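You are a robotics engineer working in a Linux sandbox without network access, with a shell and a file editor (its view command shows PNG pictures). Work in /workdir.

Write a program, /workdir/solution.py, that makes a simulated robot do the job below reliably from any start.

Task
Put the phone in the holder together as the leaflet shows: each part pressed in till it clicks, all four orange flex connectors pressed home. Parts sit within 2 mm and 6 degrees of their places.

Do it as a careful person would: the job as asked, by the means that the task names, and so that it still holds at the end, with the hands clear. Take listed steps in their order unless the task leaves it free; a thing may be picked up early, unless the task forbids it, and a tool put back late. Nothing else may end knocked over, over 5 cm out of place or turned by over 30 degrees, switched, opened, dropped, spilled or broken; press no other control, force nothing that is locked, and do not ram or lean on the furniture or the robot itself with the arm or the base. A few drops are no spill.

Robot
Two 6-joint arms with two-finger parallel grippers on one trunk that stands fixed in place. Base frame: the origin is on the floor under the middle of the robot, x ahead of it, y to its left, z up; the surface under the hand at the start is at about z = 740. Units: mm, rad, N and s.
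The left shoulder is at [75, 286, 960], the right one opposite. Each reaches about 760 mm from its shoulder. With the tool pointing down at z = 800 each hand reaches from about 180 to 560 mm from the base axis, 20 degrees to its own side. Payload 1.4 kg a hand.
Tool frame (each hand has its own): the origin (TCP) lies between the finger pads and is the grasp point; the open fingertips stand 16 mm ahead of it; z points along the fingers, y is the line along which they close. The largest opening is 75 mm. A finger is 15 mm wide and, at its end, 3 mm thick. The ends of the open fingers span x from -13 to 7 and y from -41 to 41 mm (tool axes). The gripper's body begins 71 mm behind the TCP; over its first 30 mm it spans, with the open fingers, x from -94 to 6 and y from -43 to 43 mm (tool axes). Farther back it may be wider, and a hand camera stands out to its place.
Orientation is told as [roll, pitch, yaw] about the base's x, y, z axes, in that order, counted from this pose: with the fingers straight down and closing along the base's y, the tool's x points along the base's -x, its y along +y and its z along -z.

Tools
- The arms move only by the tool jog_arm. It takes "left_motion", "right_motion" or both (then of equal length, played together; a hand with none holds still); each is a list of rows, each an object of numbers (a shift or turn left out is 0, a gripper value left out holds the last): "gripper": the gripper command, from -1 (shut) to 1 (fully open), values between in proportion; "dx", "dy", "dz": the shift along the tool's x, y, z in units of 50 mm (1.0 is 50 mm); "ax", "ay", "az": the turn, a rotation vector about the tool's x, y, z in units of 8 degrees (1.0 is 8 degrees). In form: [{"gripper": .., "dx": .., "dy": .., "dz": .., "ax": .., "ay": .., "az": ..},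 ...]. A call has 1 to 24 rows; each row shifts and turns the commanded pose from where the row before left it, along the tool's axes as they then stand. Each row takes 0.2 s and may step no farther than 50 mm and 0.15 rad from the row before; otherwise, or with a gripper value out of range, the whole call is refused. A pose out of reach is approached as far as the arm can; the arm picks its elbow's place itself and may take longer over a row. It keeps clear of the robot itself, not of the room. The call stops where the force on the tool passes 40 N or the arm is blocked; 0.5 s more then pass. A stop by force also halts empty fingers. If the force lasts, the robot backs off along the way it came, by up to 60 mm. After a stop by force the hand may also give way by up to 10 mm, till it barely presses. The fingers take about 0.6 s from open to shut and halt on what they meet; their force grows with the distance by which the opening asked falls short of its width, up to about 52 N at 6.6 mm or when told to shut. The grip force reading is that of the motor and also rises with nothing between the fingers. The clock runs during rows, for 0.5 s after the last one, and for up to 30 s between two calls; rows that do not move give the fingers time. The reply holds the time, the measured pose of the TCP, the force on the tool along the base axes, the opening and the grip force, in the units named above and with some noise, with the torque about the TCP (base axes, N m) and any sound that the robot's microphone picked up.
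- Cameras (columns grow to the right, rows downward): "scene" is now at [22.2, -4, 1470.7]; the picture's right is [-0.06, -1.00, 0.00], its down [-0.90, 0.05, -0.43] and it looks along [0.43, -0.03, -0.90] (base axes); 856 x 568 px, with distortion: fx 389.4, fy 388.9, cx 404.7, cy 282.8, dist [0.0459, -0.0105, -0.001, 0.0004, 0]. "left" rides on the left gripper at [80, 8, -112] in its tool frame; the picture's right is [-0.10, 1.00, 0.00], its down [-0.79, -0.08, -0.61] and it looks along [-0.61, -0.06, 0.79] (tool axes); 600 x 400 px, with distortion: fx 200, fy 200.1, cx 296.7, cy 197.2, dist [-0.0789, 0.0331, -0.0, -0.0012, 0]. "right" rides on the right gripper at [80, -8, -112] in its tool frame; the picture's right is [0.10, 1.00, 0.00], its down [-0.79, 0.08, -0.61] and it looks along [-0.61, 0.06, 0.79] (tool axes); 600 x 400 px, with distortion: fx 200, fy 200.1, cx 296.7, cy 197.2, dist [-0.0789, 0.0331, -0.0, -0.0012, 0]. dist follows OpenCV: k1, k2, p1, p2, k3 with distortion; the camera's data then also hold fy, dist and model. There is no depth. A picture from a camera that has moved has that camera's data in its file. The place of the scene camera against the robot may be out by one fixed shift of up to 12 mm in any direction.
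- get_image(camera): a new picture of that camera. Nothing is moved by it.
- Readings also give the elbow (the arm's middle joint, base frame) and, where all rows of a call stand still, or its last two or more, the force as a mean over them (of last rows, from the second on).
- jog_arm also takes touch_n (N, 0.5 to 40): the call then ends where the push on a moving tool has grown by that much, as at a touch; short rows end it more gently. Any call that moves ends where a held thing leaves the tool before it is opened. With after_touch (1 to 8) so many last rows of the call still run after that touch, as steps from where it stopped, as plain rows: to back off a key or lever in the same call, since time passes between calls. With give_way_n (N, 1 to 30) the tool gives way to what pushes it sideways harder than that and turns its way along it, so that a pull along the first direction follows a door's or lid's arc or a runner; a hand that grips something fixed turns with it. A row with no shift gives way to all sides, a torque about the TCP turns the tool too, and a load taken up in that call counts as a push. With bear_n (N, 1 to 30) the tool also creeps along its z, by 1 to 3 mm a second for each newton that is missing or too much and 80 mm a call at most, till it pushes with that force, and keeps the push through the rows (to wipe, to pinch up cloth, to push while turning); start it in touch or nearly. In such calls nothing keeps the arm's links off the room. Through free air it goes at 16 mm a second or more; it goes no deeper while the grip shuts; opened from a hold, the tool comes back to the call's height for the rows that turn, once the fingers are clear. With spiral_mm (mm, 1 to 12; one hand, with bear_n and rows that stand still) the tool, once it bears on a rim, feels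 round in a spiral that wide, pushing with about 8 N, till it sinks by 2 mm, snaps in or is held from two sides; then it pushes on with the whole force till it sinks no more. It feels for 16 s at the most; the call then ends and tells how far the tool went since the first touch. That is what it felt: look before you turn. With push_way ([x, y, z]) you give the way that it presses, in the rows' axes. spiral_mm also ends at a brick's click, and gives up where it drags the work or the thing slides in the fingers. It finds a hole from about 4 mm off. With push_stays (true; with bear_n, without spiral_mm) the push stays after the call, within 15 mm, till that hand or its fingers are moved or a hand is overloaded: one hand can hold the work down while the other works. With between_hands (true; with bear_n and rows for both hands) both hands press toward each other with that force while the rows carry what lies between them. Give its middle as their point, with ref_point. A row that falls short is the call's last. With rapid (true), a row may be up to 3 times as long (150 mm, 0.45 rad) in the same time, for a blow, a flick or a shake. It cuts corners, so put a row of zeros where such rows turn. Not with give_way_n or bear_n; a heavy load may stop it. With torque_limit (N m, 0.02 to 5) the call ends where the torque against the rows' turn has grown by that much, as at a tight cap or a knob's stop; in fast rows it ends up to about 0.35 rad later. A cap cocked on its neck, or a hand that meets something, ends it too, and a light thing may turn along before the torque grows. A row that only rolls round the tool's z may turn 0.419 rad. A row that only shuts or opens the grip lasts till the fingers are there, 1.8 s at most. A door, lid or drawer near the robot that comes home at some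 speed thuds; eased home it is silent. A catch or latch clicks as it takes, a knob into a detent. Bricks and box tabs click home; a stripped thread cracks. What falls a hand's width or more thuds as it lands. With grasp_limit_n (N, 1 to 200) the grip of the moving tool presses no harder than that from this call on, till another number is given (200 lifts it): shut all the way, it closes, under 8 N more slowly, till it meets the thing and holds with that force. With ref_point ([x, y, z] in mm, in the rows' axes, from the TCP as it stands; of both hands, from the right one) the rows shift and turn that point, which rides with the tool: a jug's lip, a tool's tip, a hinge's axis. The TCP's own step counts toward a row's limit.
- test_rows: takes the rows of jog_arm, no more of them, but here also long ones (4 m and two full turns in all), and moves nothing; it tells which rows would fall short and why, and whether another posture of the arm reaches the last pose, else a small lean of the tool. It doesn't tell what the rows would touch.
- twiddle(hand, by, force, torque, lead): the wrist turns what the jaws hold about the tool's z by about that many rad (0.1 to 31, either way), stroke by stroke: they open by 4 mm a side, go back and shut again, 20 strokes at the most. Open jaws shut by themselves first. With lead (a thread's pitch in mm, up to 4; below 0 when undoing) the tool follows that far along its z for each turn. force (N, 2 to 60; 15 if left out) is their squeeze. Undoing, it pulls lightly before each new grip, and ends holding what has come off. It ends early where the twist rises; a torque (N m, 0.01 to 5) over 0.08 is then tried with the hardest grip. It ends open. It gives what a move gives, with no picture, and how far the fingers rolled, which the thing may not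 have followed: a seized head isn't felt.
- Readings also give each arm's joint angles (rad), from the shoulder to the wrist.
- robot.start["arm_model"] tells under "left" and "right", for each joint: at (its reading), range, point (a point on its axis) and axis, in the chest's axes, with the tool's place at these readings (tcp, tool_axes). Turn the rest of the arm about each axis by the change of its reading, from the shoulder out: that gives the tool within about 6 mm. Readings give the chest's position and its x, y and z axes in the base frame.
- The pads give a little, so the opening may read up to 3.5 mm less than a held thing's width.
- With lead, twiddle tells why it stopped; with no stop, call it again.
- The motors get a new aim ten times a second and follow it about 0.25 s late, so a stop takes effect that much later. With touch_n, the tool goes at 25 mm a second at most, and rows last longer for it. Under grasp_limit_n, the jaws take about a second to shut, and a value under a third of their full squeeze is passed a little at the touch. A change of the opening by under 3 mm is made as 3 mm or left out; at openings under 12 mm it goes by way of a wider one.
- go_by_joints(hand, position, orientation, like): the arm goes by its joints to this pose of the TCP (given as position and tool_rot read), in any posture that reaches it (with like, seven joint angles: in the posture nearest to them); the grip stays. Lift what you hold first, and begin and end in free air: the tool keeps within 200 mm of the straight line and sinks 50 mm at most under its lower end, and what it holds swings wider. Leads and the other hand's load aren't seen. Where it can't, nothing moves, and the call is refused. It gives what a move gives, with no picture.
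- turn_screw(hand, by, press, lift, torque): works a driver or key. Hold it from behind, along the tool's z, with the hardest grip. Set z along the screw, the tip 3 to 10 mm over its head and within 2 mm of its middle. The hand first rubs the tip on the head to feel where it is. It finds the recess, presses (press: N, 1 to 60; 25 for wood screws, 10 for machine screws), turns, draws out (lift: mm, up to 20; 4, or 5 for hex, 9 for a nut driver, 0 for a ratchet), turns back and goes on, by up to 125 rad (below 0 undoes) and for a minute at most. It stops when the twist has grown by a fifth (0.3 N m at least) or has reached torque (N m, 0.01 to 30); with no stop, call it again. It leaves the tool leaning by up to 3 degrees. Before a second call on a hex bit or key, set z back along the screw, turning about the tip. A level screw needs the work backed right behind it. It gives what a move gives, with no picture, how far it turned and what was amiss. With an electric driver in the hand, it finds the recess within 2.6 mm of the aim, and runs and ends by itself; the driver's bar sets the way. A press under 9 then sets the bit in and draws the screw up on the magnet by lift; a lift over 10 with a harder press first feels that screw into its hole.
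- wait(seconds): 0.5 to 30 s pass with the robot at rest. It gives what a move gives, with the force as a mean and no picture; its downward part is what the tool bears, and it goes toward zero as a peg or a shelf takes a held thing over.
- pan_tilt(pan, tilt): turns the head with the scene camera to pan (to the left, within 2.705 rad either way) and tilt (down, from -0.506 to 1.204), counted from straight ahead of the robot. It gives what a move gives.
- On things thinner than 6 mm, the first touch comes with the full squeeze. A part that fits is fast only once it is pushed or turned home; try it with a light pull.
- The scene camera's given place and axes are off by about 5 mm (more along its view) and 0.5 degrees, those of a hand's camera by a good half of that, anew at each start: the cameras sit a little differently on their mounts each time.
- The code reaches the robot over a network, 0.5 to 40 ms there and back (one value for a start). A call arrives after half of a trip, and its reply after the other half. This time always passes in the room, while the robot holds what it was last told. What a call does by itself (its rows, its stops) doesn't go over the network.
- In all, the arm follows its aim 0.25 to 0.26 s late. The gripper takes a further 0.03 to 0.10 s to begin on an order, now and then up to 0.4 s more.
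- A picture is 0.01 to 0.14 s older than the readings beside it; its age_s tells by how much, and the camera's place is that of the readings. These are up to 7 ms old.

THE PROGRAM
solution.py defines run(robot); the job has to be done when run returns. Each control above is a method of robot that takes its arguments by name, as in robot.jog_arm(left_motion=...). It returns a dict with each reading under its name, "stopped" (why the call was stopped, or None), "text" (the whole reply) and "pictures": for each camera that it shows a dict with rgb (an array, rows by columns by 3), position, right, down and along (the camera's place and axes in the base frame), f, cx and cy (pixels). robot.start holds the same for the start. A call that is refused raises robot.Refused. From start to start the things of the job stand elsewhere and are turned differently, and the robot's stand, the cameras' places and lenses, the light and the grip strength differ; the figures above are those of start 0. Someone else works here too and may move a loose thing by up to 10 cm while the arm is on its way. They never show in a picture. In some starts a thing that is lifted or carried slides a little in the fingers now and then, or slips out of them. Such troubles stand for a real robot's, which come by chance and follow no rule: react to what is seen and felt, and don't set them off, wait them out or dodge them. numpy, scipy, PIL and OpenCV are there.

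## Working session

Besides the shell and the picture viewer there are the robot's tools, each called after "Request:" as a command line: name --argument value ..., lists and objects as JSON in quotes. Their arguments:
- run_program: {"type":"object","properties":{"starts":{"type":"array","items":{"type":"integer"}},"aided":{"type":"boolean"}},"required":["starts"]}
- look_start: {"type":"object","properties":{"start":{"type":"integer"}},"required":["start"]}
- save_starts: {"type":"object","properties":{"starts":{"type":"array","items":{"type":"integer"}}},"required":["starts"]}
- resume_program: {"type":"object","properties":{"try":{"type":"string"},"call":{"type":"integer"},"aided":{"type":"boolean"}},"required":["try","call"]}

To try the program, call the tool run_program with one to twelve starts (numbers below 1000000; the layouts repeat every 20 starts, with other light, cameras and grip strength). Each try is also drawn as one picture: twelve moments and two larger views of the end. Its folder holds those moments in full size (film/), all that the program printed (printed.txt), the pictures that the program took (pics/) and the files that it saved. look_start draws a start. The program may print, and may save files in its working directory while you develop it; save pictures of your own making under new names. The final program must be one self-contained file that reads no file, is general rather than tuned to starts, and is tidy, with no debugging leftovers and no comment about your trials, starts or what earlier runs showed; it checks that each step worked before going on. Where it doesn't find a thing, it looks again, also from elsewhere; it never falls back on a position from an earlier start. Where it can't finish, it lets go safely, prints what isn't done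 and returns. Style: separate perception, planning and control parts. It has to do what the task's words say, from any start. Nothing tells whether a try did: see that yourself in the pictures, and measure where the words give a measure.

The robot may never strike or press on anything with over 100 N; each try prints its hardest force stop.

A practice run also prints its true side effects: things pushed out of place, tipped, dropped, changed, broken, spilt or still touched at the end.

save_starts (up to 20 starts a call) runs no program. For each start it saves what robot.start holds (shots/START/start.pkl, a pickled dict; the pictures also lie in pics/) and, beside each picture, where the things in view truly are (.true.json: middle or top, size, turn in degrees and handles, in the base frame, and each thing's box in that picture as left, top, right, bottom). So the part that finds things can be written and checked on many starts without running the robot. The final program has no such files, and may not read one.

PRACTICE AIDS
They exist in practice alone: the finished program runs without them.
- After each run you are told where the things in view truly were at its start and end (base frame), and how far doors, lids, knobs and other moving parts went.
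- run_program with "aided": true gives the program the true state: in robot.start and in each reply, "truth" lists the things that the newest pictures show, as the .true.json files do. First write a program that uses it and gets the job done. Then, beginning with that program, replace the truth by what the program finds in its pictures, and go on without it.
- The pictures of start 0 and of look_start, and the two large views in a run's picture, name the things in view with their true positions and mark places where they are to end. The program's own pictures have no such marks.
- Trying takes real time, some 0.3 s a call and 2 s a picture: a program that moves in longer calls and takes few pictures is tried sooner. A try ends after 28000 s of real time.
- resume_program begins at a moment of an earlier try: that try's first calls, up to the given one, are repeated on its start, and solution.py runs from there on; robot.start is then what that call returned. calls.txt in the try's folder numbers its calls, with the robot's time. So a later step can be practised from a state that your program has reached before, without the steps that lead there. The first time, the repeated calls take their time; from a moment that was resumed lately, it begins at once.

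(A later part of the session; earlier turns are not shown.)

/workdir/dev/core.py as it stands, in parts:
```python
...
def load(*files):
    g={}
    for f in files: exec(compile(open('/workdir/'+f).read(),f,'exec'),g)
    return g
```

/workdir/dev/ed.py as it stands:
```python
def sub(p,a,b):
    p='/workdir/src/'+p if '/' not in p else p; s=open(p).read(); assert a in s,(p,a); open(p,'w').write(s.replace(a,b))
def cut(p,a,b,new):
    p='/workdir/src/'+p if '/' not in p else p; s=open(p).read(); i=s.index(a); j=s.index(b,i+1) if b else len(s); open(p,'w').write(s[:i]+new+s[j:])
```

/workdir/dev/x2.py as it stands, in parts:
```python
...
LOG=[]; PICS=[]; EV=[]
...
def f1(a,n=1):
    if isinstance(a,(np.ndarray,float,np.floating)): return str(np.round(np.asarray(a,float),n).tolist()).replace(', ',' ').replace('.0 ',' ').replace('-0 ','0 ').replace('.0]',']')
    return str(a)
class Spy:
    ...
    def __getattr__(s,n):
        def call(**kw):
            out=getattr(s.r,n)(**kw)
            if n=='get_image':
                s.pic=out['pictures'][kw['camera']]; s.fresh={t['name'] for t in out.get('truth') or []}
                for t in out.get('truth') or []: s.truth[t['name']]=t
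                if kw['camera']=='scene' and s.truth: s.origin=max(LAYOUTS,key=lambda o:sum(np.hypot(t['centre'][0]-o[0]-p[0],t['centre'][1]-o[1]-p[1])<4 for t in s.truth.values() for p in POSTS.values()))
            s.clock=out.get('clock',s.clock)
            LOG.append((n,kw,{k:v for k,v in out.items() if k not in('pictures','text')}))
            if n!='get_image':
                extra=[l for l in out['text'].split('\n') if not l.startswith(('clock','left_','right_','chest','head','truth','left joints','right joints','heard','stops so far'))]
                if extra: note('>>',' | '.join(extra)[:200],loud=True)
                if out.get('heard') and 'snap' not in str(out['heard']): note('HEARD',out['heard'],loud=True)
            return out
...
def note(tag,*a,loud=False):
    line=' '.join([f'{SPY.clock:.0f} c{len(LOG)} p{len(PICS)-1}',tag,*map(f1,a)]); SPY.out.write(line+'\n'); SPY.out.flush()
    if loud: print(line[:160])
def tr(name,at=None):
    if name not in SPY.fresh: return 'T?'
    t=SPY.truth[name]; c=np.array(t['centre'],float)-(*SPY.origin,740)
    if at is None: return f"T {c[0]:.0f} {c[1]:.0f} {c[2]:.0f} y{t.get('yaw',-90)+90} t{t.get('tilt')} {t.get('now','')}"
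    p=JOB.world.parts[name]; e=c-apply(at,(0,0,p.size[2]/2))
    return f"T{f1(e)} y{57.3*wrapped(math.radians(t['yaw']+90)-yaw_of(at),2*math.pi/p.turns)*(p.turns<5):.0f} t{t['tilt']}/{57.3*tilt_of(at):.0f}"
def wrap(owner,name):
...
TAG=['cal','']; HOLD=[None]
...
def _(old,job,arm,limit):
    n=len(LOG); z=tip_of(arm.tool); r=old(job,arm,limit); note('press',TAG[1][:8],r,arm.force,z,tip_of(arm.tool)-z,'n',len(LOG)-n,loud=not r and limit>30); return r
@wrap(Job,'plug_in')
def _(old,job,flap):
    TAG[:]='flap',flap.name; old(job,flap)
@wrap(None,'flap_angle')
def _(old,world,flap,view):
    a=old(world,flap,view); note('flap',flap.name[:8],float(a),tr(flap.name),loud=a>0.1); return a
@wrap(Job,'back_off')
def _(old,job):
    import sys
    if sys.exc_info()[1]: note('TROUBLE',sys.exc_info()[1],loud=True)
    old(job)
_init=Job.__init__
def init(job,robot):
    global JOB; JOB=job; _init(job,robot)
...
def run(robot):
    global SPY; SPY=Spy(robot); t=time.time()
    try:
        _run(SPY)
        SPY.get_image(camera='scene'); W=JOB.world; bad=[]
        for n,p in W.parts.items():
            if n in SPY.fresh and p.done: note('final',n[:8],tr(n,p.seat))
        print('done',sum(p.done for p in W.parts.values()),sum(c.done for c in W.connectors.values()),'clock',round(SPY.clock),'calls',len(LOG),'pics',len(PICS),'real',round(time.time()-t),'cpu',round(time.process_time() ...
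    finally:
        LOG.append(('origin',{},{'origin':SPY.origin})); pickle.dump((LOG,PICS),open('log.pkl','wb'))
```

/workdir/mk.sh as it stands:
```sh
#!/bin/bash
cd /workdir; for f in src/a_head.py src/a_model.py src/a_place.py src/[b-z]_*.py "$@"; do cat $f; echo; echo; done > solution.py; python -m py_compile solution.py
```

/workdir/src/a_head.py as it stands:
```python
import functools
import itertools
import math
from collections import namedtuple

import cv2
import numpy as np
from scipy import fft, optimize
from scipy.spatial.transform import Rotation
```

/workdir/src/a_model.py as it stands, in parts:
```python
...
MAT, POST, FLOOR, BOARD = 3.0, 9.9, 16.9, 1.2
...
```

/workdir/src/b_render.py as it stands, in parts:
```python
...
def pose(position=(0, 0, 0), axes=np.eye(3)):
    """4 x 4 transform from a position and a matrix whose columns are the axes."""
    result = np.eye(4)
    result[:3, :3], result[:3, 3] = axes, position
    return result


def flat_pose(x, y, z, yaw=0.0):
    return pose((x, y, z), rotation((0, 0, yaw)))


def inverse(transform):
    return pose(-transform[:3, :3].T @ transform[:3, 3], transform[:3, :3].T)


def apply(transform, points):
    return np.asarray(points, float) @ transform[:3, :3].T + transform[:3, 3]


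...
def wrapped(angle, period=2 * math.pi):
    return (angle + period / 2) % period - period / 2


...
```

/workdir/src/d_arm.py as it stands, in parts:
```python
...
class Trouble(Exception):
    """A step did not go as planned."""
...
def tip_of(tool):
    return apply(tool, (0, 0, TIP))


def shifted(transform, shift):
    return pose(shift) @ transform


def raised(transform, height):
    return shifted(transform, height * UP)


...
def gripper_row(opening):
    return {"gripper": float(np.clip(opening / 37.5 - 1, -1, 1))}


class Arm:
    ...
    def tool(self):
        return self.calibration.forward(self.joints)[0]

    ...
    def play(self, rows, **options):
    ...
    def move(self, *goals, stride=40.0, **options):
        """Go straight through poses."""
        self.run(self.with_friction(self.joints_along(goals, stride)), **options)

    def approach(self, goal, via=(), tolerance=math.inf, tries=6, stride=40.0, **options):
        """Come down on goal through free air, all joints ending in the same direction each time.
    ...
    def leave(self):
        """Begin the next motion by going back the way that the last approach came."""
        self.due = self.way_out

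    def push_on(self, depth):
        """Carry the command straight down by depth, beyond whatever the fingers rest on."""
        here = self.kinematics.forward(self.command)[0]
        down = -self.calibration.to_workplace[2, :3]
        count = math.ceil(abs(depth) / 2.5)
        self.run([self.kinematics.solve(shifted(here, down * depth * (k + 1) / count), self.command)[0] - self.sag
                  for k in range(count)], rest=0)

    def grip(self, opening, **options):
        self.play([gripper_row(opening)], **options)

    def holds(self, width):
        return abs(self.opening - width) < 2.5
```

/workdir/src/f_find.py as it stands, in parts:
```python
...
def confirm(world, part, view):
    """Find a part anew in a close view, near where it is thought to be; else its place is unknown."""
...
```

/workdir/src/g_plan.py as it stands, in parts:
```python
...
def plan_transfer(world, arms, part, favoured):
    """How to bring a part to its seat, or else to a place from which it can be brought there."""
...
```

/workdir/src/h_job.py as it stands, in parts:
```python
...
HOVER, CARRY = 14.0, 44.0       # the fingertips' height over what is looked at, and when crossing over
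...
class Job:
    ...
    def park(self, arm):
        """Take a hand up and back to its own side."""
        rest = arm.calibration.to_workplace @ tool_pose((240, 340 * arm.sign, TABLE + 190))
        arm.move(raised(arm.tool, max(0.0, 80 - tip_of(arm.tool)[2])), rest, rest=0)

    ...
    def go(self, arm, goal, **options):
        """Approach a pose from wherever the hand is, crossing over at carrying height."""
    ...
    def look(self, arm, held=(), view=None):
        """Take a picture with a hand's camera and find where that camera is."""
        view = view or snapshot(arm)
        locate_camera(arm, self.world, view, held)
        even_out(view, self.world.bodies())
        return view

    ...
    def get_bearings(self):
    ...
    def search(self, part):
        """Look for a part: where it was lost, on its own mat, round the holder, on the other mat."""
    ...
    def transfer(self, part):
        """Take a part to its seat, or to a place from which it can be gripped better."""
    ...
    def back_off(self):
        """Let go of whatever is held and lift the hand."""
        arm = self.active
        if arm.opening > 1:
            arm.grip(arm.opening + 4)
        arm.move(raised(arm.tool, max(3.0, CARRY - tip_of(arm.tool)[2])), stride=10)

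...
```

View /tmp/a.png

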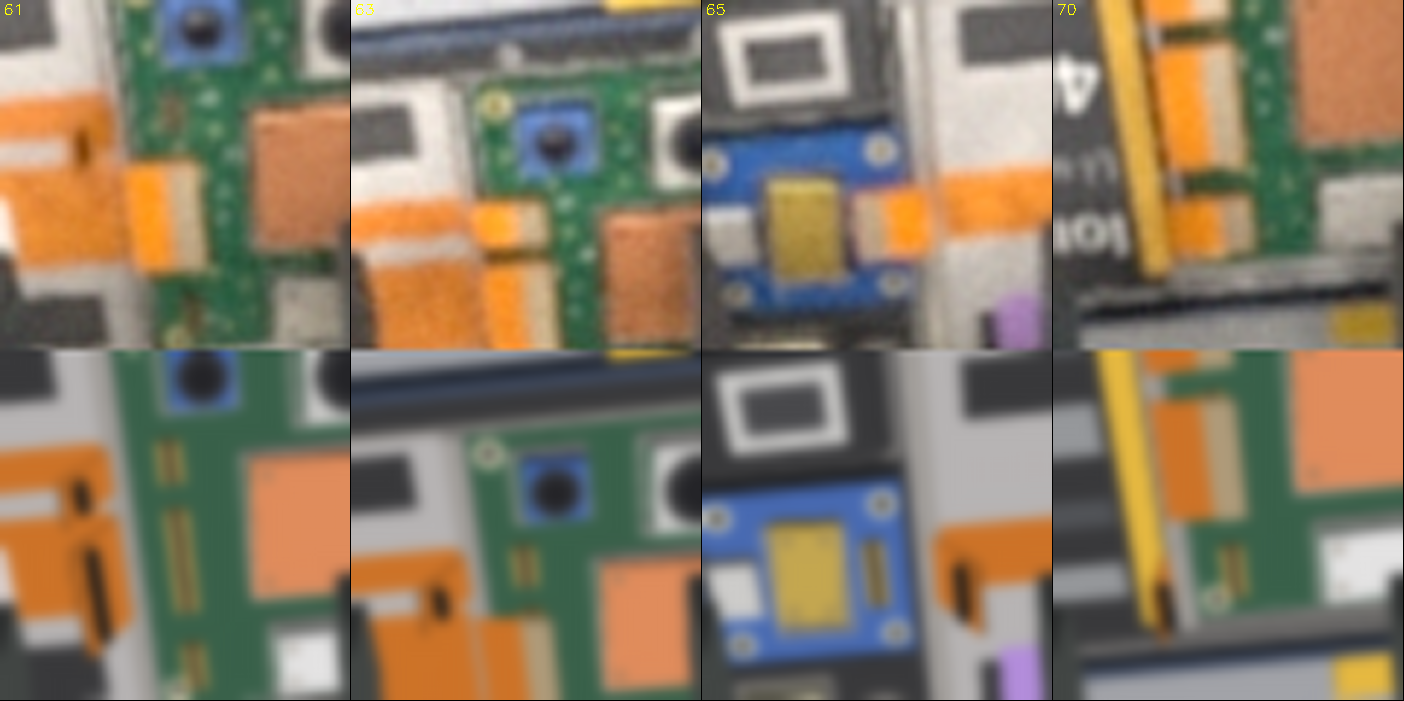

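```bash
cd /workdir/dev; python - <<'E'
from lib import *
for r in sorted(glob.glob('/workdir/runs/0*/log.pkl')):
    try:
        L=pickle.load(open(r,'rb')); LOG,PICS=L[:2]
        out=[];last=None
        for i,(n,kw,o) in enumerate(LOG):
            for t in o.get('truth') or []:
                if t['name']=='vibration motor':
                    cur=(t['yaw']+90,t['tilt'],round(t['centre'][2]-740))
                    if cur!=last: out.append(f'c{i+1}:{cur[0]:.0f},t{cur[1]},z{cur[2]}')
                    last=cur
        if len(out)>1: print(r.split('/')[-2],' '.join(out))
    except Exception as e: continue
E
grep -h -i "vibrat" ../runs/016*/notes.txt ../runs/017*120/notes.txt | cut -c1-130 | head -40
```

```text
013_start5 c1:0,t0,z12 c273:-60,t1,z31 c275:-60,t1,z22 c277:-60,t1,z23 c279:-59,t0,z20 c280:-57,t0,z20 c285:-55,t8,z20 c286:-54,t10,z20 c287:-54,t12,z19 c291:-54,t11,z19 c296:-53,t0,z20 c472:-53,t1,z20 c479:-54,t0,z20
016_start100 c1:0,t0,z12 c273:-4,t1,z12 c274:-7,t1,z32 c276:-7,t1,z22 c278:-12,t0,z20 c285:-12,t0,z19
016_start111 c1:0,t0,z12 c275:0,t4,z12 c276:-19,t4,z11 c278:-19,t4,z3 c279:-18,t4,z4 c280:-19,t4,z3 c282:-19,t0,z2 c291:-18,t0,z7 c293:-18,t0,z4 c295:-18,t0,z3 c296:-18,t1,z4 c297:-18,t0,z3 c298:-18,t1,z5 c299:-18,t0,z2 c309:-22,t0,z2 c310:-22,t0,z7 c312:-22,t0,z4 c313:-22,t1,z5 c314:-22,t1,z4 c315:-22,t0,z4 c316:-22,t0,z2 c326:-18,t0,z2 c327:-18,t1,z9 c329:-18,t1,z3 c330:-18,t1,z4 c332:-18,t0,z4 c333:-18,t0,z2 c343:-18,t3,z2 c344:226,t2,z36 c345:226,t2,z27 c347:225,t3,z21 c348:225,t2,z22 c349:225,t2,z21 c351:225,t2,z20 c352:225,t2,z22 c353:237,t0,z20 c360:237,t1,z20 c361:236,t8,z19 c362:236,t9,z19 c363:236,t8,z19 c364:236,t7,z19 c367:237,t7,z19 c368:239,t0,z20 c374:239,t1,z20 c375:238,t9,z19 c378:239,t8,z19 c382:243,t0,z20 c387:243,t1,z20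 c388:243,t9,z19 c390:243,t8,z19 c393:243,t9,z19 c395:246,t0,z20 c400:246,t9,z20 c401:244,t0,z20 c402:244,t1,z20 c403:244,t8,z19 c410:242,t0,z20 c417:242,t8,z19 c424:240,t0,z20 c430:240,t1,z20 c431:240,t6,z19 c433:240,t7,z19 c434:240,t6,z19 c436:236,t0,z20 c443:236,t5,z19 c444:236,t8,z19 c448:236,t7,z19 c451:237,t0,z20
017_start103 c1:0,t0,z12 c255:0,t0,z28 c257:0,t0,z22 c258:0,t0,z21 c259:4,t0,z20 c267:4,t2,z20 c268:4,t2,z19 c269:4,t0,z19
017_start120 c1:0,t0,z12 c288:-2,t11,z12 c289:89,t11,z35 c290:89,t11,z27 c292:89,t10,z23 c293:89,t0,z20 c299:89,t1,z20 c300:89,t1,z19 c302:89,t0,z19
422 c270 p51 hover vibratio [-111.6 -286.8 9.9] [0.3 0.3 0 -3] 0.79 T[-0.4 -0.2 0.6] y-0 t0/0
440 c281 p53 put vibratio [0 0 0] [0 -0.1 -3.6] 0.84 T[-0.4 0.3 1.6] y-0 t0/0
447 c286 p53 press vibratio True [-2 -1.7 12.3] [27.6 -58.7 23.4] [0.4 0.2 -4.9] n 3
637 c418 p71 final vibratio T[-0.4 0.3 0.6] y-0 t0/0
448 c262 p51 hover vibratio [-111.8 -287.2 11.6] [0.2 -0.2 1.7 -1.4] 0.65 T[-0.1 -0.4 -0.9] y-0 t0/24
464 c265 p52 hover vibratio [-112.1 -286.8 11.7] [-0.2 0.4 0.1 10.7] 0.74 T[0 0.5 -1] y0 t0/30
480 c268 p53 hover vibratio [-112 -286 11.2] [0.1 0.7 -0.5 0.6] 0.56 T[0 -1.5 -0.6] y0 t0/22
493 c270 p54 hover vibratio [-112 -287 9.9] [-0.1 -1 -1.3 -7.4] 0.81 T[0 0 0.6] y0 t0/0
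520 c285 p56 put vibratio [0 0 0] [0.6 -0.4 -2.7] 0.81 T[0.7 -0.6 0.2] y0 t0/0
526 c287 p57 hover vibratio [-116.9 -60.6 0] [-0.8 0.2 -0.3 4.2] 0.79 T[0.9 -0.4 0.5] y0 t0/0
548 c302 p59 put vibratio [0 0 0] [-0.4 -0.3 -2.6] 0.76 T[0.6 -0.7 0.5] y0 t0/0
553 c306 p60 hover vibratio [-114.9 -59.7 0] [0.1 0 0 -1.7] 0.76 T[0.9 -0.3 0.5] y0 t0/0
572 c319 p62 put vibratio [0 0 0] [0.2 1.1 1.9] 0.76 T[0.4 0.9 0.5] y0 t0/0
577 c323 p63 hover vibratio [-115.3 -58.8 0] [-0.1 0 0 1.5] 0.76 T[0.3 -0.2 0.5] y0 t0/0
595 c336 p65 put vibratio [0 0 0] [-0.1 0.7 1.7] 0.76 T[0.8 1 0.5] y0 t0/0
602 c340 p66 hover vibratio [-114.8 -58 0] [0.1 0.2 0 -5.5] 0.73 T[0.8 0 0.5] y-0 t0/0
630 c356 p68 put vibratio [0.8 0 -0] [0.6 -0.3 0.8] 0.71 T[-0.4 0.3 1.6] y-0 t0/0
644 c367 p68 press vibratio False [-9.3 -5.4 25.3] [32.2 -59.3 25.4] [2.1 -1.7 -7.6] n 8
647 c370 p69 put vibratio [0.6 -0.3 0.8] [1.4 0.2 1.4] 0.74 T[0.6 0.3 1.6] y-0 t0/0
662 c381 p69 press vibratio False [-5.9 -1.5 27] [33.2 -58.8 26.3] [0.8 -3.1 -8.7] n 8
665 c384 p70 put vibratio [1.4 0.2 1.4] [1.2 0.4 0.4] 0.74 T[0.6 0.3 1.6] y0 t0/0
678 c394 p70 press vibratio False [-4.5 -1.5 27.1] [33.2 -58.6 25.9] [0.3 -3.1 -8.3] n 8
681 c397 p71 put vibratio [1.2 0.4 0.4] [0.8 0.3 -2.6] 0.74 T[0.6 0.3 1.6] y0 t0/0
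698 c409 p71 press vibratio False [-9.2 -4.6 26.2] [33.1 -57.7 27.4] [1.2 -2.6 -9.9] n 8
701 c412 p72 put vibratio [0.8 0.3 -2.6] [1.1 0.1 -2.7] 0.63 T[0.6 0.3 1.6] y0 t0/0
716 c423 p72 press vibratio False [-9.1 -5.6 27.2] [33.9 -57.9 26.8] [0.8 -2.3 -9.7] n 8
719 c426 p73 put vibratio [1.1 0.1 -2.7] [1.1 0.3 -1.5] 0.73 T[0.6 0.3 1.6] y-0 t0/0
731 c435 p73 press vibratio False [-6.5 -2.2 22.1] [33.2 -58.2 27.1] [1.3 -1.7 -9.1] n 7
734 c438 p74 put vibratio [1.1 0.3 -1.5] [1.1 0.2 -0.7] 0.68 T[0.6 0.3 1.6] y-0 t0/0
751 c450 p74 press vibratio False [-5.4 -2 28.2] [33.2 -58.7 25.6] [1.8 -2.4 -8] n 8
754 c453 p75 put vibratio [1.1 0.2 -0.7] [1.1 0.3 -2.9] 0.73 T[0.6 0.3 1.6] y-0 t0/0
48 c37 p12 search vibration motor ['port ', 'brass', 'vibra', 'earph', 'louds', 'pouch', 'speak'] [-111.9 -287.1 9.9] T[-0.1 0.1 0
500 c284 p53 hover vibratio [-112.1 -287.3 9.9] [-0.2 -0.2 0 0] 0.89 T[0.1 0.3 0.6] y0 t0/0
519 c296 p55 put vibratio [0.2 0.4 0] [0 -0.4 0] 0.83 T[-0.4 0.3 1.6] y-0 t0/0
526 c301 p55 press vibratio True [-2.3 -1.5 15.4] [29.1 -58.6 23.5] [-0.5 -0.7 -4.9] n 3
526 c301 p55 RESULT vibration motor True 89.0
594 c341 p61 final vibratio T[-0.4 0.3 0.6] y-0 t0/0
```

```bash
cd /workdir && sed -i 's/2\*math.pi\/p.turns)\*(p.turns<5):.0f}/2*math.pi\/min(p.turns,4)):.0f}/' dev/x2.py && cat > dev/x3.py <<'E'
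def now():
    for t in LOG[-1][2].get('truth') or []:
        if t['name']=='vibration motor': return t['yaw']+90,t['tilt'],t['centre'][2]-740
    return (np.nan,)*3
def assemble(job):
    job.get_bearings()
    W=job.world; m=W.parts['vibration motor']; job.search(m); rng=np.random.default_rng(1)
    for k in range(64):
        try:
            if k%8==0 or m.pose is None:
                if m.pose is None: job.search(m)
                plan,relief=plan_transfer(W,job.arms,m,job.active); arm,g=plan.arm,plan.grasp
                job.go(arm,raised(m.pose@inverse(g.hold),HOVER),opening=26); confirm(W,m,job.look(arm))
                if m.pose is None: continue
                if k==0: note('grasp',arm.side,float(np.arcsin(g.hold[0,2])),g.hold[:3,3],loud=True)
            F=(2,5,15,40)[k%4]; relax=(k//4)%2; drop=(1.0,0.0)[(k//8)%2]
            at=m.pose@inverse(g.hold); dy=rng.uniform(-1,1)
            e=arm.approach(raised(at@pose((0,dy,0)),1.5),tolerance=1.3,tries=3,opening=g.opening); arm.push_on(max(0.5,1.9+e[2])); a=now()
            hold=pose((inverse(arm.tool)@m.pose)[:3,3]*(1,0,1),g.hold[:3,:3])
            arm.grip(0,grasp_limit_n=F); b=now(); w=arm.opening
            arm.leave(); arm.move(raised(at,15)); c=now()
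            if not arm.holds(g.width): raise Trouble('missed')
            home=flat_pose(*m.post[:2,3],POST,0)
            arm.approach(raised(home@inverse(hold),drop),tolerance=0.6,tries=3); d=now()
            if relax: arm.play([gripper_row(0),{}],grasp_limit_n=1)
            d2=now(); m.pose=flat_pose(*(arm.tool@hold)[:2,3],POST,0)
            arm.grip(14); f=now(); arm.leave()
            note('cyc',F,relax,drop,dy,w,'|',np.diff([x[0] for x in (a,b,c,d,d2,f)]),'tilt',b[1],d[1],'z',f[2])
            if f[2]<10: m.pose=None
        except Trouble: job.back_off(); m.pose=None
Job.assemble=assemble
E
./mk.sh dev/x2.py dev/x3.py
```

```text
(no output)
```

Request:
run_program --starts '[140,151]' --aided true

```text
start 140: the program ran to its end; ended at 818 s after 551 calls; force stops 0; side effects: none; picture: runs/018_start140/film.png
truly, at the start (base frame, mm): earpiece middle [257.0, 204.0, 745.0], turned -101.0 degrees; light sensor middle [261.0, 275.0, 752.0], turned -85.0 degrees; logic board middle [421.0, 174.0, 751.0], turned -96.0 degrees; copper shield middle [356.0, 181.0, 744.0], turned -82.0 degrees; tin shield middle [291.0, 254.0, 744.0], turned -88.0 degrees; main camera middle [327.0, 268.0, 745.0], turned -74.0 degrees; wide-angle camera middle [364.0, 225.0, 752.0], turned -95.0 degrees; port board middle [264.0, -165.0, 752.0], turned -79.0 degrees; brass shield middle [316.0, -283.0, 744.0], turned -73.0 degrees; vibration motor middle [264.0, -287.0, 752.0], turned -90.0 degrees; loudspeaker middle [355.0, -206.0, 745.0], turned -116.0 degrees; earphone jack middle [279.0, -236.0, 745.0], turned -69.0 degrees; pouch battery middle [418.0, -183.0, 752.0], turned -87.0 degrees; camera cover middle [423.0, 274.0, 750.0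], turned -91.0 degrees; speaker cover middle [418.0, -287.0, 750.0], turned -94.0 degrees; phone frame middle [376.0, 0.0, 757.0], turned -90.0 degrees
truly, at the end (base frame, mm): selfie camera middle [316.0, 164.0, 752.0], turned -90.0 degrees; earpiece middle [257.0, 204.0, 745.0], turned -101.0 degrees; light sensor middle [261.0, 275.0, 752.0], turned -85.0 degrees; logic board middle [421.0, 174.0, 751.0], turned -96.0 degrees; copper shield middle [356.0, 181.0, 744.0], turned -82.0 degrees; tin shield middle [291.0, 254.0, 744.0], turned -88.0 degrees; main camera middle [327.0, 268.0, 745.0], turned -74.0 degrees; wide-angle camera middle [364.0, 225.0, 752.0], turned -95.0 degrees; port board middle [264.0, -165.0, 752.0], turned -79.0 degrees; brass shield middle [316.0, -283.0, 744.0], turned -73.0 degrees; vibration motor middle [263.0, -287.0, 752.0], turned -81.0 degrees; loudspeaker middle [355.0, -206.0, 745.0], turned -116.0 degrees; earphone jack middle [279.0, -236.0, 745.0], turned -69.0 degrees; pouch battery middle [418.0, -183.0, 752.0], turned -87.0 degrees; camera cover middle [423.0, 274.0, 750.0], turned -91.0 degrees; speaker cover middle [418.0, -287.0, 750.0], turned -94.0 degrees
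56 c39 p13 grasp right 0.0 [1.1 0 16.6]
done 0 0 clock 818 calls 551 pics 21 real 998 cpu 15

start 151: the program ran to its end; ended at 2434 s after 1181 calls; force stops 1, the hardest at 54 N; side effects: none; picture: runs/018_start151/film.png
truly, at the start (base frame, mm): earpiece middle [417.0, 381.0, 748.0], turned -122.0 degrees; light sensor middle [361.0, 375.0, 752.0], turned -85.0 degrees; logic board middle [521.0, 270.0, 751.0], turned -94.0 degrees; copper shield middle [416.0, 260.0, 751.0], turned -61.0 degrees; tin shield middle [438.0, 298.0, 744.0], turned -82.0 degrees; main camera middle [460.0, 389.0, 745.0], turned -58.0 degrees; port board middle [365.0, -56.0, 752.0], turned -83.0 degrees; brass shield middle [430.0, -174.0, 744.0], turned -73.0 degrees; vibration motor middle [364.0, -187.0, 752.0], turned -90.0 degrees; loudspeaker middle [433.0, -78.0, 745.0], turned -104.0 degrees; pouch battery middle [515.0, -88.0, 752.0], turned -88.0 degrees; camera cover middle [528.0, 380.0, 750.0], turned -87.0 degrees; speaker cover middle [518.0, -187.0, 750.0], turned -94.0 degrees; phone frame middle [476.0, 100.0, 757.0], turned -90.0 degrees; round cell middle [358.0, -430.0, 752.0], turned -90.0 degrees; round cell middle [408.0, -430.0, 752.0], turned 90.0 degrees
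truly, at the end (base frame, mm): earpiece middle [417.0, 381.0, 748.0], turned -122.0 degrees; logic board middle [521.0, 270.0, 751.0], turned -94.0 degrees; copper shield middle [416.0, 260.0, 751.0], turned -61.0 degrees; tin shield middle [438.0, 298.0, 744.0], turned -82.0 degrees; main camera middle [460.0, 389.0, 745.0], turned -58.0 degrees; port board middle [365.0, -56.0, 752.0], turned -83.0 degrees; brass shield middle [430.0, -174.0, 744.0], turned -73.0 degrees; vibration motor middle [366.0, -186.0, 755.0], turned 1.0 degrees; loudspeaker middle [433.0, -78.0, 745.0], turned -104.0 degrees; earphone jack middle [428.0, -124.0, 745.0], turned -80.0 degrees; pouch battery middle [515.0, -88.0, 752.0], turned -88.0 degrees; camera cover middle [528.0, 380.0, 750.0], turned -87.0 degrees; speaker cover middle [518.0, -187.0, 750.0], turned -94.0 degrees; round cell middle [358.0, -430.0, 752.0], turned -90.0 degrees; round cell middle [408.0, -430.0, 752.0], turned 90.0 degrees; round cell middle [358.0, -530.0, 752.0], turned 90.0 degrees
truly, parts that move: pouch battery connector turns from 0 (shut) to 125 (open) degrees: 95 at the start, 95 to 95 on the way, 95 at the end; display connector turns from 0 (shut) to 125 (open) degrees: 120 at the start, 120 to 120 on the way, 120 at the end; fingerprint connector turns from 0 (shut) to 125 (open) degrees: 120 at the start, 120 to 120 on the way, 120 at the end; port connector turns from 0 (shut) to 125 (open) degrees: 120 at the start, 120 to 120 on the way, 120 at the end
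65 c41 p13 grasp right -0.4 [4.2 0 17.6]
390 c250 p16 TROUBLE missed
405 c258 p19 search vibration motor ['vibra'] [-113.5 -288.2 9.9] T[0.5 0.2 0.6] y11 t0/0
600 c383 p21 >> stopped in row 4 (right hand): the force on the tool passed its limit at 54 N (the readings are from after the stop); the commanded pose is now 
600 c383 p21 TROUBLE the right arm stopped: stopped in row 4 (right hand): the force on the tool passed its limit at 54 N (the readings are from after the stop)
691 c416 p35 TROUBLE the vibration motor is not to be found
768 c449 p49 TROUBLE the vibration motor is not to be found
847 c482 p63 TROUBLE the vibration motor is not to be found
925 c515 p77 TROUBLE the vibration motor is not to be found
1004 c548 p91 TROUBLE the vibration motor is not to be found
1083 c581 p105 TROUBLE the vibration motor is not to be found
1158 c614 p119 TROUBLE the vibration motor is not to be found
1234 c647 p133 TROUBLE the vibration motor is not to be found
1308 c680 p147 TROUBLE the vibration motor is not to be found
1383 c713 p161 TROUBLE the vibration motor is not to be found
1457 c746 p175 TROUBLE the vibration motor is not to be found
1533 c779 p189 TROUBLE the vibration motor is not to be found
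1607 c812 p203 TROUBLE the vibration motor is not to be found
1682 c845 p217 TROUBLE the vibration motor is not to be found
1756 c878 p231 TROUBLE the vibration motor is not to be found
1832 c911 p245 TROUBLE the vibration motor is not to be found
1907 c944 p259 TROUBLE the vibration motor is not to be found
1982 c977 p273 TROUBLE the vibration motor is not to be found
2056 c1010 p287 TROUBLE the vibration motor is not to be found
2130 c1043 p301 TROUBLE the vibration motor is not to be found
2204 c1076 p315 TROUBLE the vibration motor is not to be found
2278 c1109 p329 TROUBLE the vibration motor is not to be found
2353 c1142 p343 TROUBLE the vibration motor is not to be found
2427 c1175 p357 TROUBLE the vibration motor is not to be found
done 0 0 clock 2434 calls 1181 pics 358 real 2856 cpu 245
```

```bash
cd /workdir; for r in runs/018*; do echo $r; grep " cyc " $r/notes.txt | cut -d' ' -f5- | sort -n -s | cut -c1-70 | sed 's/\.0//g'; done
```

```text
runs/018_start140
2 0 1 0 8.6 | [1 0 0 0 0] tilt 3 4 z 12
2 1 1 -0.4 8.6 | [4 0 0 0 0] tilt 2 2 z 12
2 0 0 0.1 8.9 | [0 0 0 0 0] tilt 0 0 z 12
2 1 0 -0.3 8.6 | [0 0 0 0 0] tilt 2 2 z 12
2 0 1 -0.7 9.7 | [0 1 -1 0 0] tilt 2 1 z 12
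2 1 1 0.5 8.6 | [0 0 0 0 0] tilt 3 3 z 12
2 0 0 0.9 8.6 | [0 0 0 0 0] tilt 2 2 z 12
2 1 0 -0.7 8.9 | [0 0 0 0 0] tilt 6 6 z 12
2 0 1 0.2 8.6 | [0 0 0 0 0] tilt 2 2 z 12
2 1 1 -0.9 8.9 | [0 1 0 0 -2] tilt 15 15 z 12
2 0 0 0.3 8.6 | [0 0 0 0 0] tilt 3 3 z 12
2 1 0 0.7 8.6 | [1 0 0 0 0] tilt 1 1 z 12
2 0 1 -0.7 8.9 | [0 0 0 0 0] tilt 4 4 z 12
2 1 1 -0.6 8.6 | [0 0 0 0 0] tilt 3 3 z 12
2 0 0 0.7 8.6 | [0 0 0 0 0] tilt 2 2 z 12
2 1 0 -0.5 8.6 | [-1 0 0 0 0] tilt 1 1 z 12
5 0 1 0.9 9.5 | [1 0 0 0 0] tilt 3 4 z 12
5 1 1 -0.2 8.6 | [0 1 0 0 0] tilt 2 1 z 12
5 0 0 -0.9 8.6 | [0 0 0 0 0] tilt 2 2 z 12
5 1 0 0.6 8.6 | [0 0 0 0 0] tilt 1 1 z 12
5 0 1 -0.2 8.6 | [0 0 0 0 0] tilt 2 2 z 12
5 1 1 -0.4 9.2 | [0 0 0 0 0] tilt 3 3 z 12
5 0 0 0.4 9.2 | [0 0 0 0 0] tilt 2 2 z 12
5 1 0 0.9 9.2 | [0 0 0 0 0] tilt 2 2 z 12
5 0 1 0.6 9.2 | [0 0 0 0 0] tilt 2 2 z 12
5 1 1 0.1 8.6 | [0 1 -1 0 0] tilt 3 3 z 12
5 0 0 0.7 9.2 | [0 0 0 0 0] tilt 1 2 z 12
5 1 0 0 8.6 | [0 0 0 0 0] tilt 2 2 z 12
5 0 1 0.6 9.2 | [0 0 0 0 0] tilt 2 2 z 12
5 1 1 0.6 9.2 | [0 0 0 0 0] tilt 2 2 z 12
5 0 0 0.7 8.9 | [0 1 0 0 -1] tilt 16 16 z 12
5 1 0 -1 9.2 | [0 1 0 -1 0] tilt 4 4 z 12
15 0 1 -0.7 8.6 | [1 0 0 0 0] tilt 3 3 z 12
15 1 1 0.7 8.9 | [0 0 0 0 0] tilt 6 5 z 12
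15 0 0 0.5 8.9 | [0 0 0 0 0] tilt 10 10 z 12
15 1 0 -0.4 8.9 | [0 1 0 -1 0] tilt 2 2 z 12
15 0 1 -0.6 8.9 | [0 0 0 0 0] tilt 0 0 z 12
15 1 1 -0 8.6 | [0 0 0 0 0] tilt 3 2 z 12
15 0 0 0.1 8.9 | [0 0 0 0 0] tilt 4 3 z 12
15 1 0 0 8.9 | [0 0 0 0 0] tilt 6 6 z 12
15 0 1 0.2 8.9 | [0 0 0 0 0] tilt 0 0 z 12
15 1 1 -0.1 8.9 | [0 0 0 0 0] tilt 1 1 z 12
15 0 0 0.2 8.9 | [0 0 0 0 0] tilt 3 3 z 12
15 1 0 0 8.9 | [1 0 0 0 0] tilt 0 1 z 12
15 0 1 0.4 8.9 | [0 0 0 0 0] tilt 3 3 z 12
15 1 1 -0.6 8.9 | [0 0 0 0 0] tilt 4 4 z 12
15 0 0 0.8 8.9 | [0 0 0 0 0] tilt 13 13 z 12
15 1 0 0.3 8.6 | [0 0 0 0 0] tilt 1 1 z 12
40 0 1 0.9 8.6 | [2 0 0 0 0] tilt 1 1 z 12
40 1 1 -0.2 8.6 | [1 0 0 0 0] tilt 5 4 z 12
40 0 0 0.1 8.6 | [0 0 0 0 0] tilt 2 2 z 12
40 1 0 -0.1 8.6 | [0 1 -1 0 0] tilt 3 3 z 12
40 0 1 -0.5 8.6 | [0 0 0 0 0] tilt 4 4 z 12
40 1 1 1 8.6 | [0 0 0 0 0] tilt 4 4 z 12
40 0 0 -0.4 8.6 | [0 0 0 0 0] tilt 2 2 z 12
40 1 0 -0.8 8.9 | [0 1 -1 0 0] tilt 12 13 z 12
40 0 1 0.8 8.9 | [1 0 0 0 -1] tilt 19 19 z 12
40 1 1 -0.9 8.6 | [1 0 0 0 0] tilt 1 1 z 12
40 0 0 -0.5 8.6 | [0 0 0 0 0] tilt 2 2 z 12
40 1 0 0.5 8.9 | [-2 0 0 0 0] tilt 13 12 z 12
40 0 1 0.6 8.6 | [0 0 0 0 0] tilt 4 4 z 12
40 1 1 -0.8 8.6 | [0 0 0 0 0] tilt 1 1 z 12
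40 0 0 -0.1 8.6 | [0 0 1 0 0] tilt 1 0 z 12
40 1 0 0.4 8.6 | [-2 0 0 0 0] tilt 5 5 z 12
runs/018_start151
2 0 1 0 8.5 | [0 1 -1 0 1] tilt 4 4 z 12
2 1 1 -0.4 8.8 | [1 0 0 0 0] tilt 9 9 z 12
2 0 0 0.1 8.7 | [0 0 0 0 0] tilt 2 2 z 12
2 1 0 -0.3 8.7 | [0 -1 0 0 0] tilt 2 1 z 12
2 0 1 -0.7 8.7 | [0 0 0 0 0] tilt 4 4 z 12
2 1 1 0.5 8.7 | [0 0 0 0 0] tilt 2 2 z 12
2 1 0 -0.7 8.7 | [0 0 0 0 0] tilt 2 2 z 12
2 0 1 0.2 8.7 | [-1 0 0 0 0] tilt 3 3 z 12
2 1 1 -0.9 8.7 | [0 0 0 0 0] tilt 4 4 z 12
5 0 1 0.9 9.4 | [0 0 0 0 0] tilt 6 6 z 12
5 1 1 -0.2 9.2 | [1 0 0 0 -1] tilt 3 3 z 12
5 0 0 -0.9 8.8 | [0 0 0 0 0] tilt 4 4 z 12
5 1 0 0.6 8.7 | [1 0 0 0 0] tilt 0 1 z 12
5 0 1 -0.2 9.2 | [0 0 0 0 0] tilt 2 1 z 12
5 1 1 -0.4 9 | [0 0 0 0 0] tilt 0 0 z 12
5 0 0 0.4 9.2 | [-2 0 0 0 0] tilt 2 1 z 12
5 1 0 0.9 8.7 | [0 0 0 0 0] tilt 1 2 z 12
5 0 1 0.6 8.8 | [1 0 0 0 0] tilt 2 1 z 12
5 1 1 0.1 8.7 | [0 0 0 0 0] tilt 2 2 z 12
15 0 1 -0.7 8.8 | [0 1 0 0 -1] tilt 5 5 z 12
15 1 1 0.7 8.7 | [1 0 0 0 0] tilt 1 1 z 12
15 0 0 0.5 9 | [0 0 1 0 0] tilt 5 5 z 12
15 1 0 -0.4 8.7 | [0 1 -1 0 0] tilt 6 6 z 12
15 0 1 -0.6 8.8 | [-1 0 0 0 0] tilt 2 2 z 12
15 1 1 -0 8.7 | [0 0 0 0 0] tilt 1 1 z 12
15 0 0 0.1 9 | [1 0 1 0 0] tilt 2 2 z 12
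15 1 0 0 8.7 | [0 0 0 0 0] tilt 1 1 z 12
15 0 1 0.2 8.8 | [0 -1 0 0 0] tilt 2 2 z 12
15 1 1 -0.1 9 | [0 0 0 0 -1] tilt 5 5 z 12
40 0 1 0.9 8.8 | [9 0 0 0 -1] tilt 22 22 z 12
40 1 1 -0.2 8.7 | [0 0 0 0 0] tilt 3 1 z 12
40 0 0 0.1 8.7 | [-1 1 0 0 0] tilt 0 0 z 12
40 1 0 -0.1 8.7 | [0 0 0 0 0] tilt 0 1 z 12
40 0 1 -0.5 8.7 | [0 0 0 0 0] tilt 2 2 z 12
40 1 1 1 8.7 | [0 0 0 0 0] tilt 2 2 z 12
40 0 0 -0.4 8.7 | [0 0 0 0 0] tilt 2 3 z 12
40 1 0 -0.8 8.7 | [0 0 0 0 0] tilt 2 2 z 12
40 0 1 0.8 8.7 | [1 1 0 0 -1] tilt 0 0 z 12
```

```bash
cd /workdir && python - <<'E'
import sys; sys.path.insert(0,'dev')
from ed import *
sub('dev/x2.py',"""    TAG[:]='flap',flap.name; old(job,flap)
""","""    TAG[:]='flap',flap.name; old(job,flap)
    if flap.base and SPY.truth:
        job.park(job.active); SPY.pan_tilt(pan=0,tilt=0.54); SPY.get_image(camera='scene'); report()
        note('FLAPS',[(n[:4],SPY.truth[n].get('now')) for n in SPY.fresh if 'connector' in n],loud=True)
def report():
    for n,p in JOB.world.parts.items():
        if n in SPY.fresh and p.done:
            t=SPY.truth[n]; e=np.array(t['centre'],float)-(*SPY.origin,740)-apply(p.seat,(0,0,p.size[2]/2)); y=57.3*wrapped(math.radians(t['yaw']+90),2*math.pi/min(4,p.turns))
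            FINAL[n]=(e,y,t['tilt'])
FINAL={}
""")
cut('dev/x2.py',"        SPY.get_image(camera='scene'); W=JOB.world","        print('done'","""        SPY.get_image(camera='scene'); W=JOB.world; report()
        if SPY.truth: note('FINAL unseen',[n[:5] for n in W.parts if n not in FINAL],*[f'{n[:5]} {f1(e)} y{y:.0f} t{t}' for n,(e,y,t) in FINAL.items() if np.abs(e).max()>1.3 or abs(y)>2.5 or t>1],loud=True)
""")
sub('dev/x2.py',"if kw['camera']=='scene' and s.truth: s.origin","if kw['camera']=='scene' and s.truth and s.origin==(0,0): s.origin")
sub('dev/x2.py',"""    n=len(LOG); z=tip_of(arm.tool); r=old(job,arm,limit);""","""    n=len(LOG); z=tip_of(arm.tool); r=old(job,arm,limit)
    if r and TAG[1] in JOB.world.parts:
        p=JOB.world.parts[TAG[1]]
        for t in LOG[-1][2].get('truth') or []:
            if t['name']==TAG[1]: FINAL[TAG[1]]=(np.zeros(3),57.3*wrapped(math.radians(t['yaw']+90),2*math.pi/min(4,p.turns)),t['tilt']-2)
   """)
E
cat > dev/x3.py <<'E'
def now():
    for t in LOG[-1][2].get('truth') or []:
        if t['name']=='vibration motor': return t['yaw']+90,t['tilt'],t['centre'][2]-740
    return (np.nan,)*3
_assemble=Job.assemble
def assemble(job):
    job.get_bearings()
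    if SPY.origin!=(376,0):
        job.get_bearings=lambda:None
        return _assemble(job)
    W=job.world; m=W.parts['vibration motor']; job.search(m); rng=np.random.default_rng(1); job.transfer(m); lost=0
    for k in range(60):
        try:
            if k%6==0 or m.pose is None:
                if m.pose is None: 
                    lost+=1
                    if lost>3: return
                    m.pose=raised(m.seat,1.2)
                plan,relief=plan_transfer(W,job.arms,m,job.active); arm,g=plan.arm,plan.grasp
                job.go(arm,raised(m.pose@inverse(g.hold),HOVER),opening=26); confirm(W,m,job.look(arm))
                if m.pose is None: continue
                if k==0: note('grasp',arm.side,float(np.arcsin(g.hold[0,2])),g.hold[:3,3],loud=True)
            F=5; drop=(1.0,0.0,-1.0)[k%3]; home=raised(m.seat,1.2)
            at=home@inverse(g.hold); d0=rng.uniform(-.8,.8,2)
            e=arm.approach(raised(at,1.5),tolerance=1.0,tries=3,opening=g.opening); arm.push_on(max(0.5,1.9+e[2])); a=now()
            hold=pose((inverse(arm.tool)@home)[:3,3]*(1,0,1),g.hold[:3,:3])
            arm.grip(0,grasp_limit_n=F); b=now(); w=arm.opening
            arm.leave(); arm.move(raised(at,12)); c=now()
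            if not arm.holds(g.width): raise Trouble('missed')
            e=arm.approach(shifted(home@inverse(hold),(*d0,1.0)),tolerance=0.6,tries=3); d=now()
            if drop<1: arm.push_on(1.4-drop+e[2]+(drop<0))
            d2=now(); off=(arm.tool@hold-home)[:3,3]; fz=arm.force[2]
            arm.grip(14); f=now(); arm.leave(); arm.move(raised(at,12)); h=now()
            note('cyc',drop,off,fz,'|',np.diff([x[0] for x in (a,b,c,d,d2,f,h)]),'tilt',b[1],d2[1],h[1],'z',h[2],h[0],len(arm.sounds))
            if arm.sounds: return
        except Trouble: job.back_off(); m.pose=None
Job.assemble=assemble
E
./mk.sh dev/x2.py dev/x3.py
```

```text
(no output)
```

Request:
run_program --starts '[160,101]' --aided true

```text
start 160: the program ran to its end; ended at 173 s after 110 calls; force stops 0; side effects: none; picture: runs/019_start160/film.png
truly, at the start (base frame, mm): earpiece middle [257.0, 204.0, 745.0], turned -101.0 degrees; light sensor middle [261.0, 275.0, 752.0], turned -85.0 degrees; logic board middle [421.0, 174.0, 751.0], turned -96.0 degrees; copper shield middle [356.0, 181.0, 744.0], turned -82.0 degrees; tin shield middle [291.0, 254.0, 744.0], turned -88.0 degrees; main camera middle [327.0, 268.0, 745.0], turned -74.0 degrees; wide-angle camera middle [364.0, 225.0, 752.0], turned -95.0 degrees; port board middle [264.0, -165.0, 752.0], turned -79.0 degrees; brass shield middle [316.0, -283.0, 744.0], turned -73.0 degrees; vibration motor middle [264.0, -287.0, 752.0], turned -90.0 degrees; loudspeaker middle [355.0, -206.0, 745.0], turned -116.0 degrees; earphone jack middle [279.0, -236.0, 745.0], turned -69.0 degrees; pouch battery middle [418.0, -183.0, 752.0], turned -87.0 degrees; camera cover middle [423.0, 274.0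, 750.0], turned -91.0 degrees; speaker cover middle [418.0, -287.0, 750.0], turned -94.0 degrees; display connector middle [381.0, 28.0, 765.0], turned to 120.0 degrees (shut 0.0, open 125.0)
truly, at the end (base frame, mm): selfie camera middle [316.0, 164.0, 752.0], turned -90.0 degrees; earpiece middle [257.0, 204.0, 745.0], turned -101.0 degrees; light sensor middle [261.0, 275.0, 752.0], turned -85.0 degrees; logic board middle [421.0, 174.0, 751.0], turned -96.0 degrees; copper shield middle [356.0, 181.0, 744.0], turned -82.0 degrees; tin shield middle [291.0, 254.0, 744.0], turned -88.0 degrees; main camera middle [327.0, 268.0, 745.0], turned -74.0 degrees; wide-angle camera middle [364.0, 225.0, 752.0], turned -95.0 degrees; port board middle [264.0, -165.0, 752.0], turned -79.0 degrees; brass shield middle [316.0, -283.0, 744.0], turned -73.0 degrees; vibration motor middle [404.0, -58.0, 760.0], turned -78.0 degrees; loudspeaker middle [355.0, -206.0, 745.0], turned -116.0 degrees; earphone jack middle [279.0, -236.0, 745.0], turned -69.0 degrees; pouch battery middle [418.0, -183.0, 752.0], turned -87.0 degrees; camera cover middle [423.0, 274.0, 750.0], turned -91.0 degrees; speaker cover middle [418.0, -287.0, 750.0], turned -94.0 degrees
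truly, parts that move: display connector turns from 0 (shut) to 125 (open) degrees: 120 at the start, 120 to 120 on the way, 120 at the end
81 c55 p16 grasp right -0.2 [1.2 0 17.3]
113 c75 p16 TROUBLE missed
140 c91 p17 TROUBLE missed
153 c98 p18 TROUBLE missed
168 c106 p19 TROUBLE missed
173 c110 p19 FINAL unseen ['light', 'selfi', 'earpi', 'logic', 'tin s', 'coppe', 'wide-', 'main ', 'port ', 'brass', 'vibra', 'earph', 'louds', 'pouch', 'speak'
done 0 0 clock 173 calls 110 pics 20 real 218 cpu 12

start 101: the program crashed; ended at 471 s after 271 calls; force stops 1, the hardest at 51 N; side effects: ph frame is still touched; picture: runs/019_start101/film.png
truly, at the start (base frame, mm): logic board middle [571.0, 270.0, 751.0], turned -94.0 degrees; copper shield middle [449.0, 283.0, 744.0], turned -90.0 degrees; tin shield middle [488.0, 344.0, 744.0], turned -77.0 degrees; main camera middle [510.0, 294.0, 745.0], turned -62.0 degrees; port board middle [414.0, -88.0, 745.0], turned -80.0 degrees; brass shield middle [489.0, -64.0, 744.0], turned -125.0 degrees; loudspeaker middle [487.0, -104.0, 745.0], turned -77.0 degrees; pouch battery middle [568.0, -83.0, 752.0], turned -87.0 degrees; camera cover middle [572.0, 379.0, 750.0], turned -89.0 degrees; speaker cover middle [568.0, -187.0, 750.0], turned -94.0 degrees; round cell middle [408.0, -430.0, 752.0], turned -90.0 degrees; round cell middle [408.0, -530.0, 752.0], turned 90.0 degrees; round cell middle [458.0, -430.0, 752.0], turned 90.0 degrees; round cell middle [458.0, -530.0, 752.0], turned -90.0 degrees; round cell middle [508.0, -430.0, 752.0], turned -90.0 degrees; round cell middle [508.0, -530.0, 752.0], turned 90.0 degrees
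truly, at the end (base frame, mm): light sensor middle [553.0, 59.0, 769.0], turned -123.0 degrees; logic board middle [555.0, 28.0, 769.0], turned -123.0 degrees; tin shield middle [577.0, 22.0, 773.0], turned -123.0 degrees; main camera middle [544.0, 48.0, 769.0], turned -123.0 degrees; wide-angle camera middle [532.0, 33.0, 768.0], turned -122.0 degrees; port board middle [491.0, -69.0, 760.0], turned -123.0 degrees; loudspeaker middle [487.0, -104.0, 745.0], turned -77.0 degrees; pouch battery middle [570.0, -86.0, 752.0], turned -89.0 degrees; camera cover middle [572.0, 379.0, 750.0], turned -89.0 degrees; speaker cover middle [568.0, -187.0, 750.0], turned -94.0 degrees; fingerprint connector middle [533.0, 14.0, 773.0], turned to 125.0 degrees (shut 0.0, open 125.0); phone frame middle [527.0, -15.0, 764.0], turned -124.0 degrees; port connector middle [501.0, -52.0, 768.0], turned to 125.0 degrees (shut 0.0, open 125.0); pouch battery connector middle [591.0, -48.0, 760.0], turned to 95.0 degrees (shut 0.0, open 125.0); phone leaflet middle [759.0, -16.0, 873.0], turned -80.0 degrees; round cell middle [408.0, -430.0, 752.0], turned -90.0 degrees
truly, parts that move: display connector turns from 0 (shut) to 125 (open) degrees: 120 at the start, 117.6 to 120 on the way, 117.6 at the end; fingerprint connector turns from 0 (shut) to 125 (open) degrees: 120 at the start, 120 to 125 on the way, 125 at the end; port connector turns from 0 (shut) to 125 (open) degrees: 120 at the start, 120 to 125 on the way, 125 at the end; pouch battery connector turns from 0 (shut) to 125 (open) degrees: 95 at the start, 95 to 95 on the way, 95 at the end
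 down on something
442 c250 p47 GONE brass shield T[-62.8 -43.2 1.2] y-77 t0/15
442 c250 p47 TROUBLE no way was found to grip the brass shield and bring it to its seat
450 c252 p47 TROUBLE no way was found to grip the brass shield and bring it to its seat
452 c254 p47 TROUBLE no way was found to grip the brass shield and bring it to its seat
454 c256 p47 TROUBLE no way was found to grip the brass shield and bring it to its seat
456 c258 p47 TROUBLE no way was found to grip the brass shield and bring it to its seat
458 c260 p47 TROUBLE no way was found to grip the brass shield and bring it to its seat
460 c262 p47 TROUBLE no way was found to grip the brass shield and bring it to its seat
462 c264 p47 TROUBLE no way was found to grip the brass shield and bring it to its seat
465 c266 p47 TROUBLE no way was found to grip the brass shield and bring it to its seat
Stopped: no way was found to grip the brass shield and bring it to its seat. Not done: brass shield, vibration motor, earphone jack, loudspeaker, display connector, fingerprint connector, port connector, pouch battery, battery connector, speaker cover, camera cover.
471 c271 p47 >> stopped in row 7 (left hand): the force on the tool passed its limit at 51 N (the readings are from after the stop); the commanded pose is now t
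Traceback (most recent call last):
  File "solution.py", line 1880, in run
    _run(SPY)
    ~~~~^^^^^
  File "solution.py", line 1768, in run
    job.park(job.active)
    ~~~~~~~~^^^^^^^^^^^^
  File "solution.py", line 1500, in park
    arm.move(raised(arm.tool, max(0.0, 80 - tip_of(arm.tool)[2])), rest, rest=0)
    ~~~~~~~~^^^^^^^^^^^^^^^^^^^^^^^^^^^^^^^^^^^^^^^^^^^^^^^^^^^^^^^^^^^^^^^^^^^^
  File "solution.py", line 807, in move
    self.run(self.with_friction(self.joints_along(goals, stride)), **options)
    ~~~~~~~~^^^^^^^^^^^^^^^^^^^^^^^^^^^^^^^^^^^^^^^^^^^^^^^^^^^^^^^^^^^^^^^^^
  File "solution.py", line 793, in run
    self.play(rows)
    ~~~~~~~~~^^^^^^
  File "solution.py", line 785, in play
    raise Trouble(f"the {self.side} arm stopped: {reply['stopped']}")
<run_path>.Trouble: the left arm stopped: stopped in row 7 (left hand): the force on the tool passed its limit at 51 N (the readings are from after the stop); the commanded pose is now the measured one
```

```bash
cd /workdir; for r in runs/019*160; do echo $r; grep " cyc " $r/notes.txt | cut -d' ' -f5- | sort -n -s | cut -c1-90 | sed 's/\.0//g'; done
```

```text
runs/019_start160
0 [-0.2 0.4 0.3] 3.5 | [1 0 1 0 0 0] tilt 2 2 0 z 20 13 0
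1 [-0.1 0.4 1.3] 2.6 | [8 1 0 0 -1 0] tilt 3 2 0 z 20 11 0
1 [-0.4 -0.5 -0.1] 2.3 | [-3 1 0 0 -3 -1] tilt 3 2 0 z 20 6 0
```

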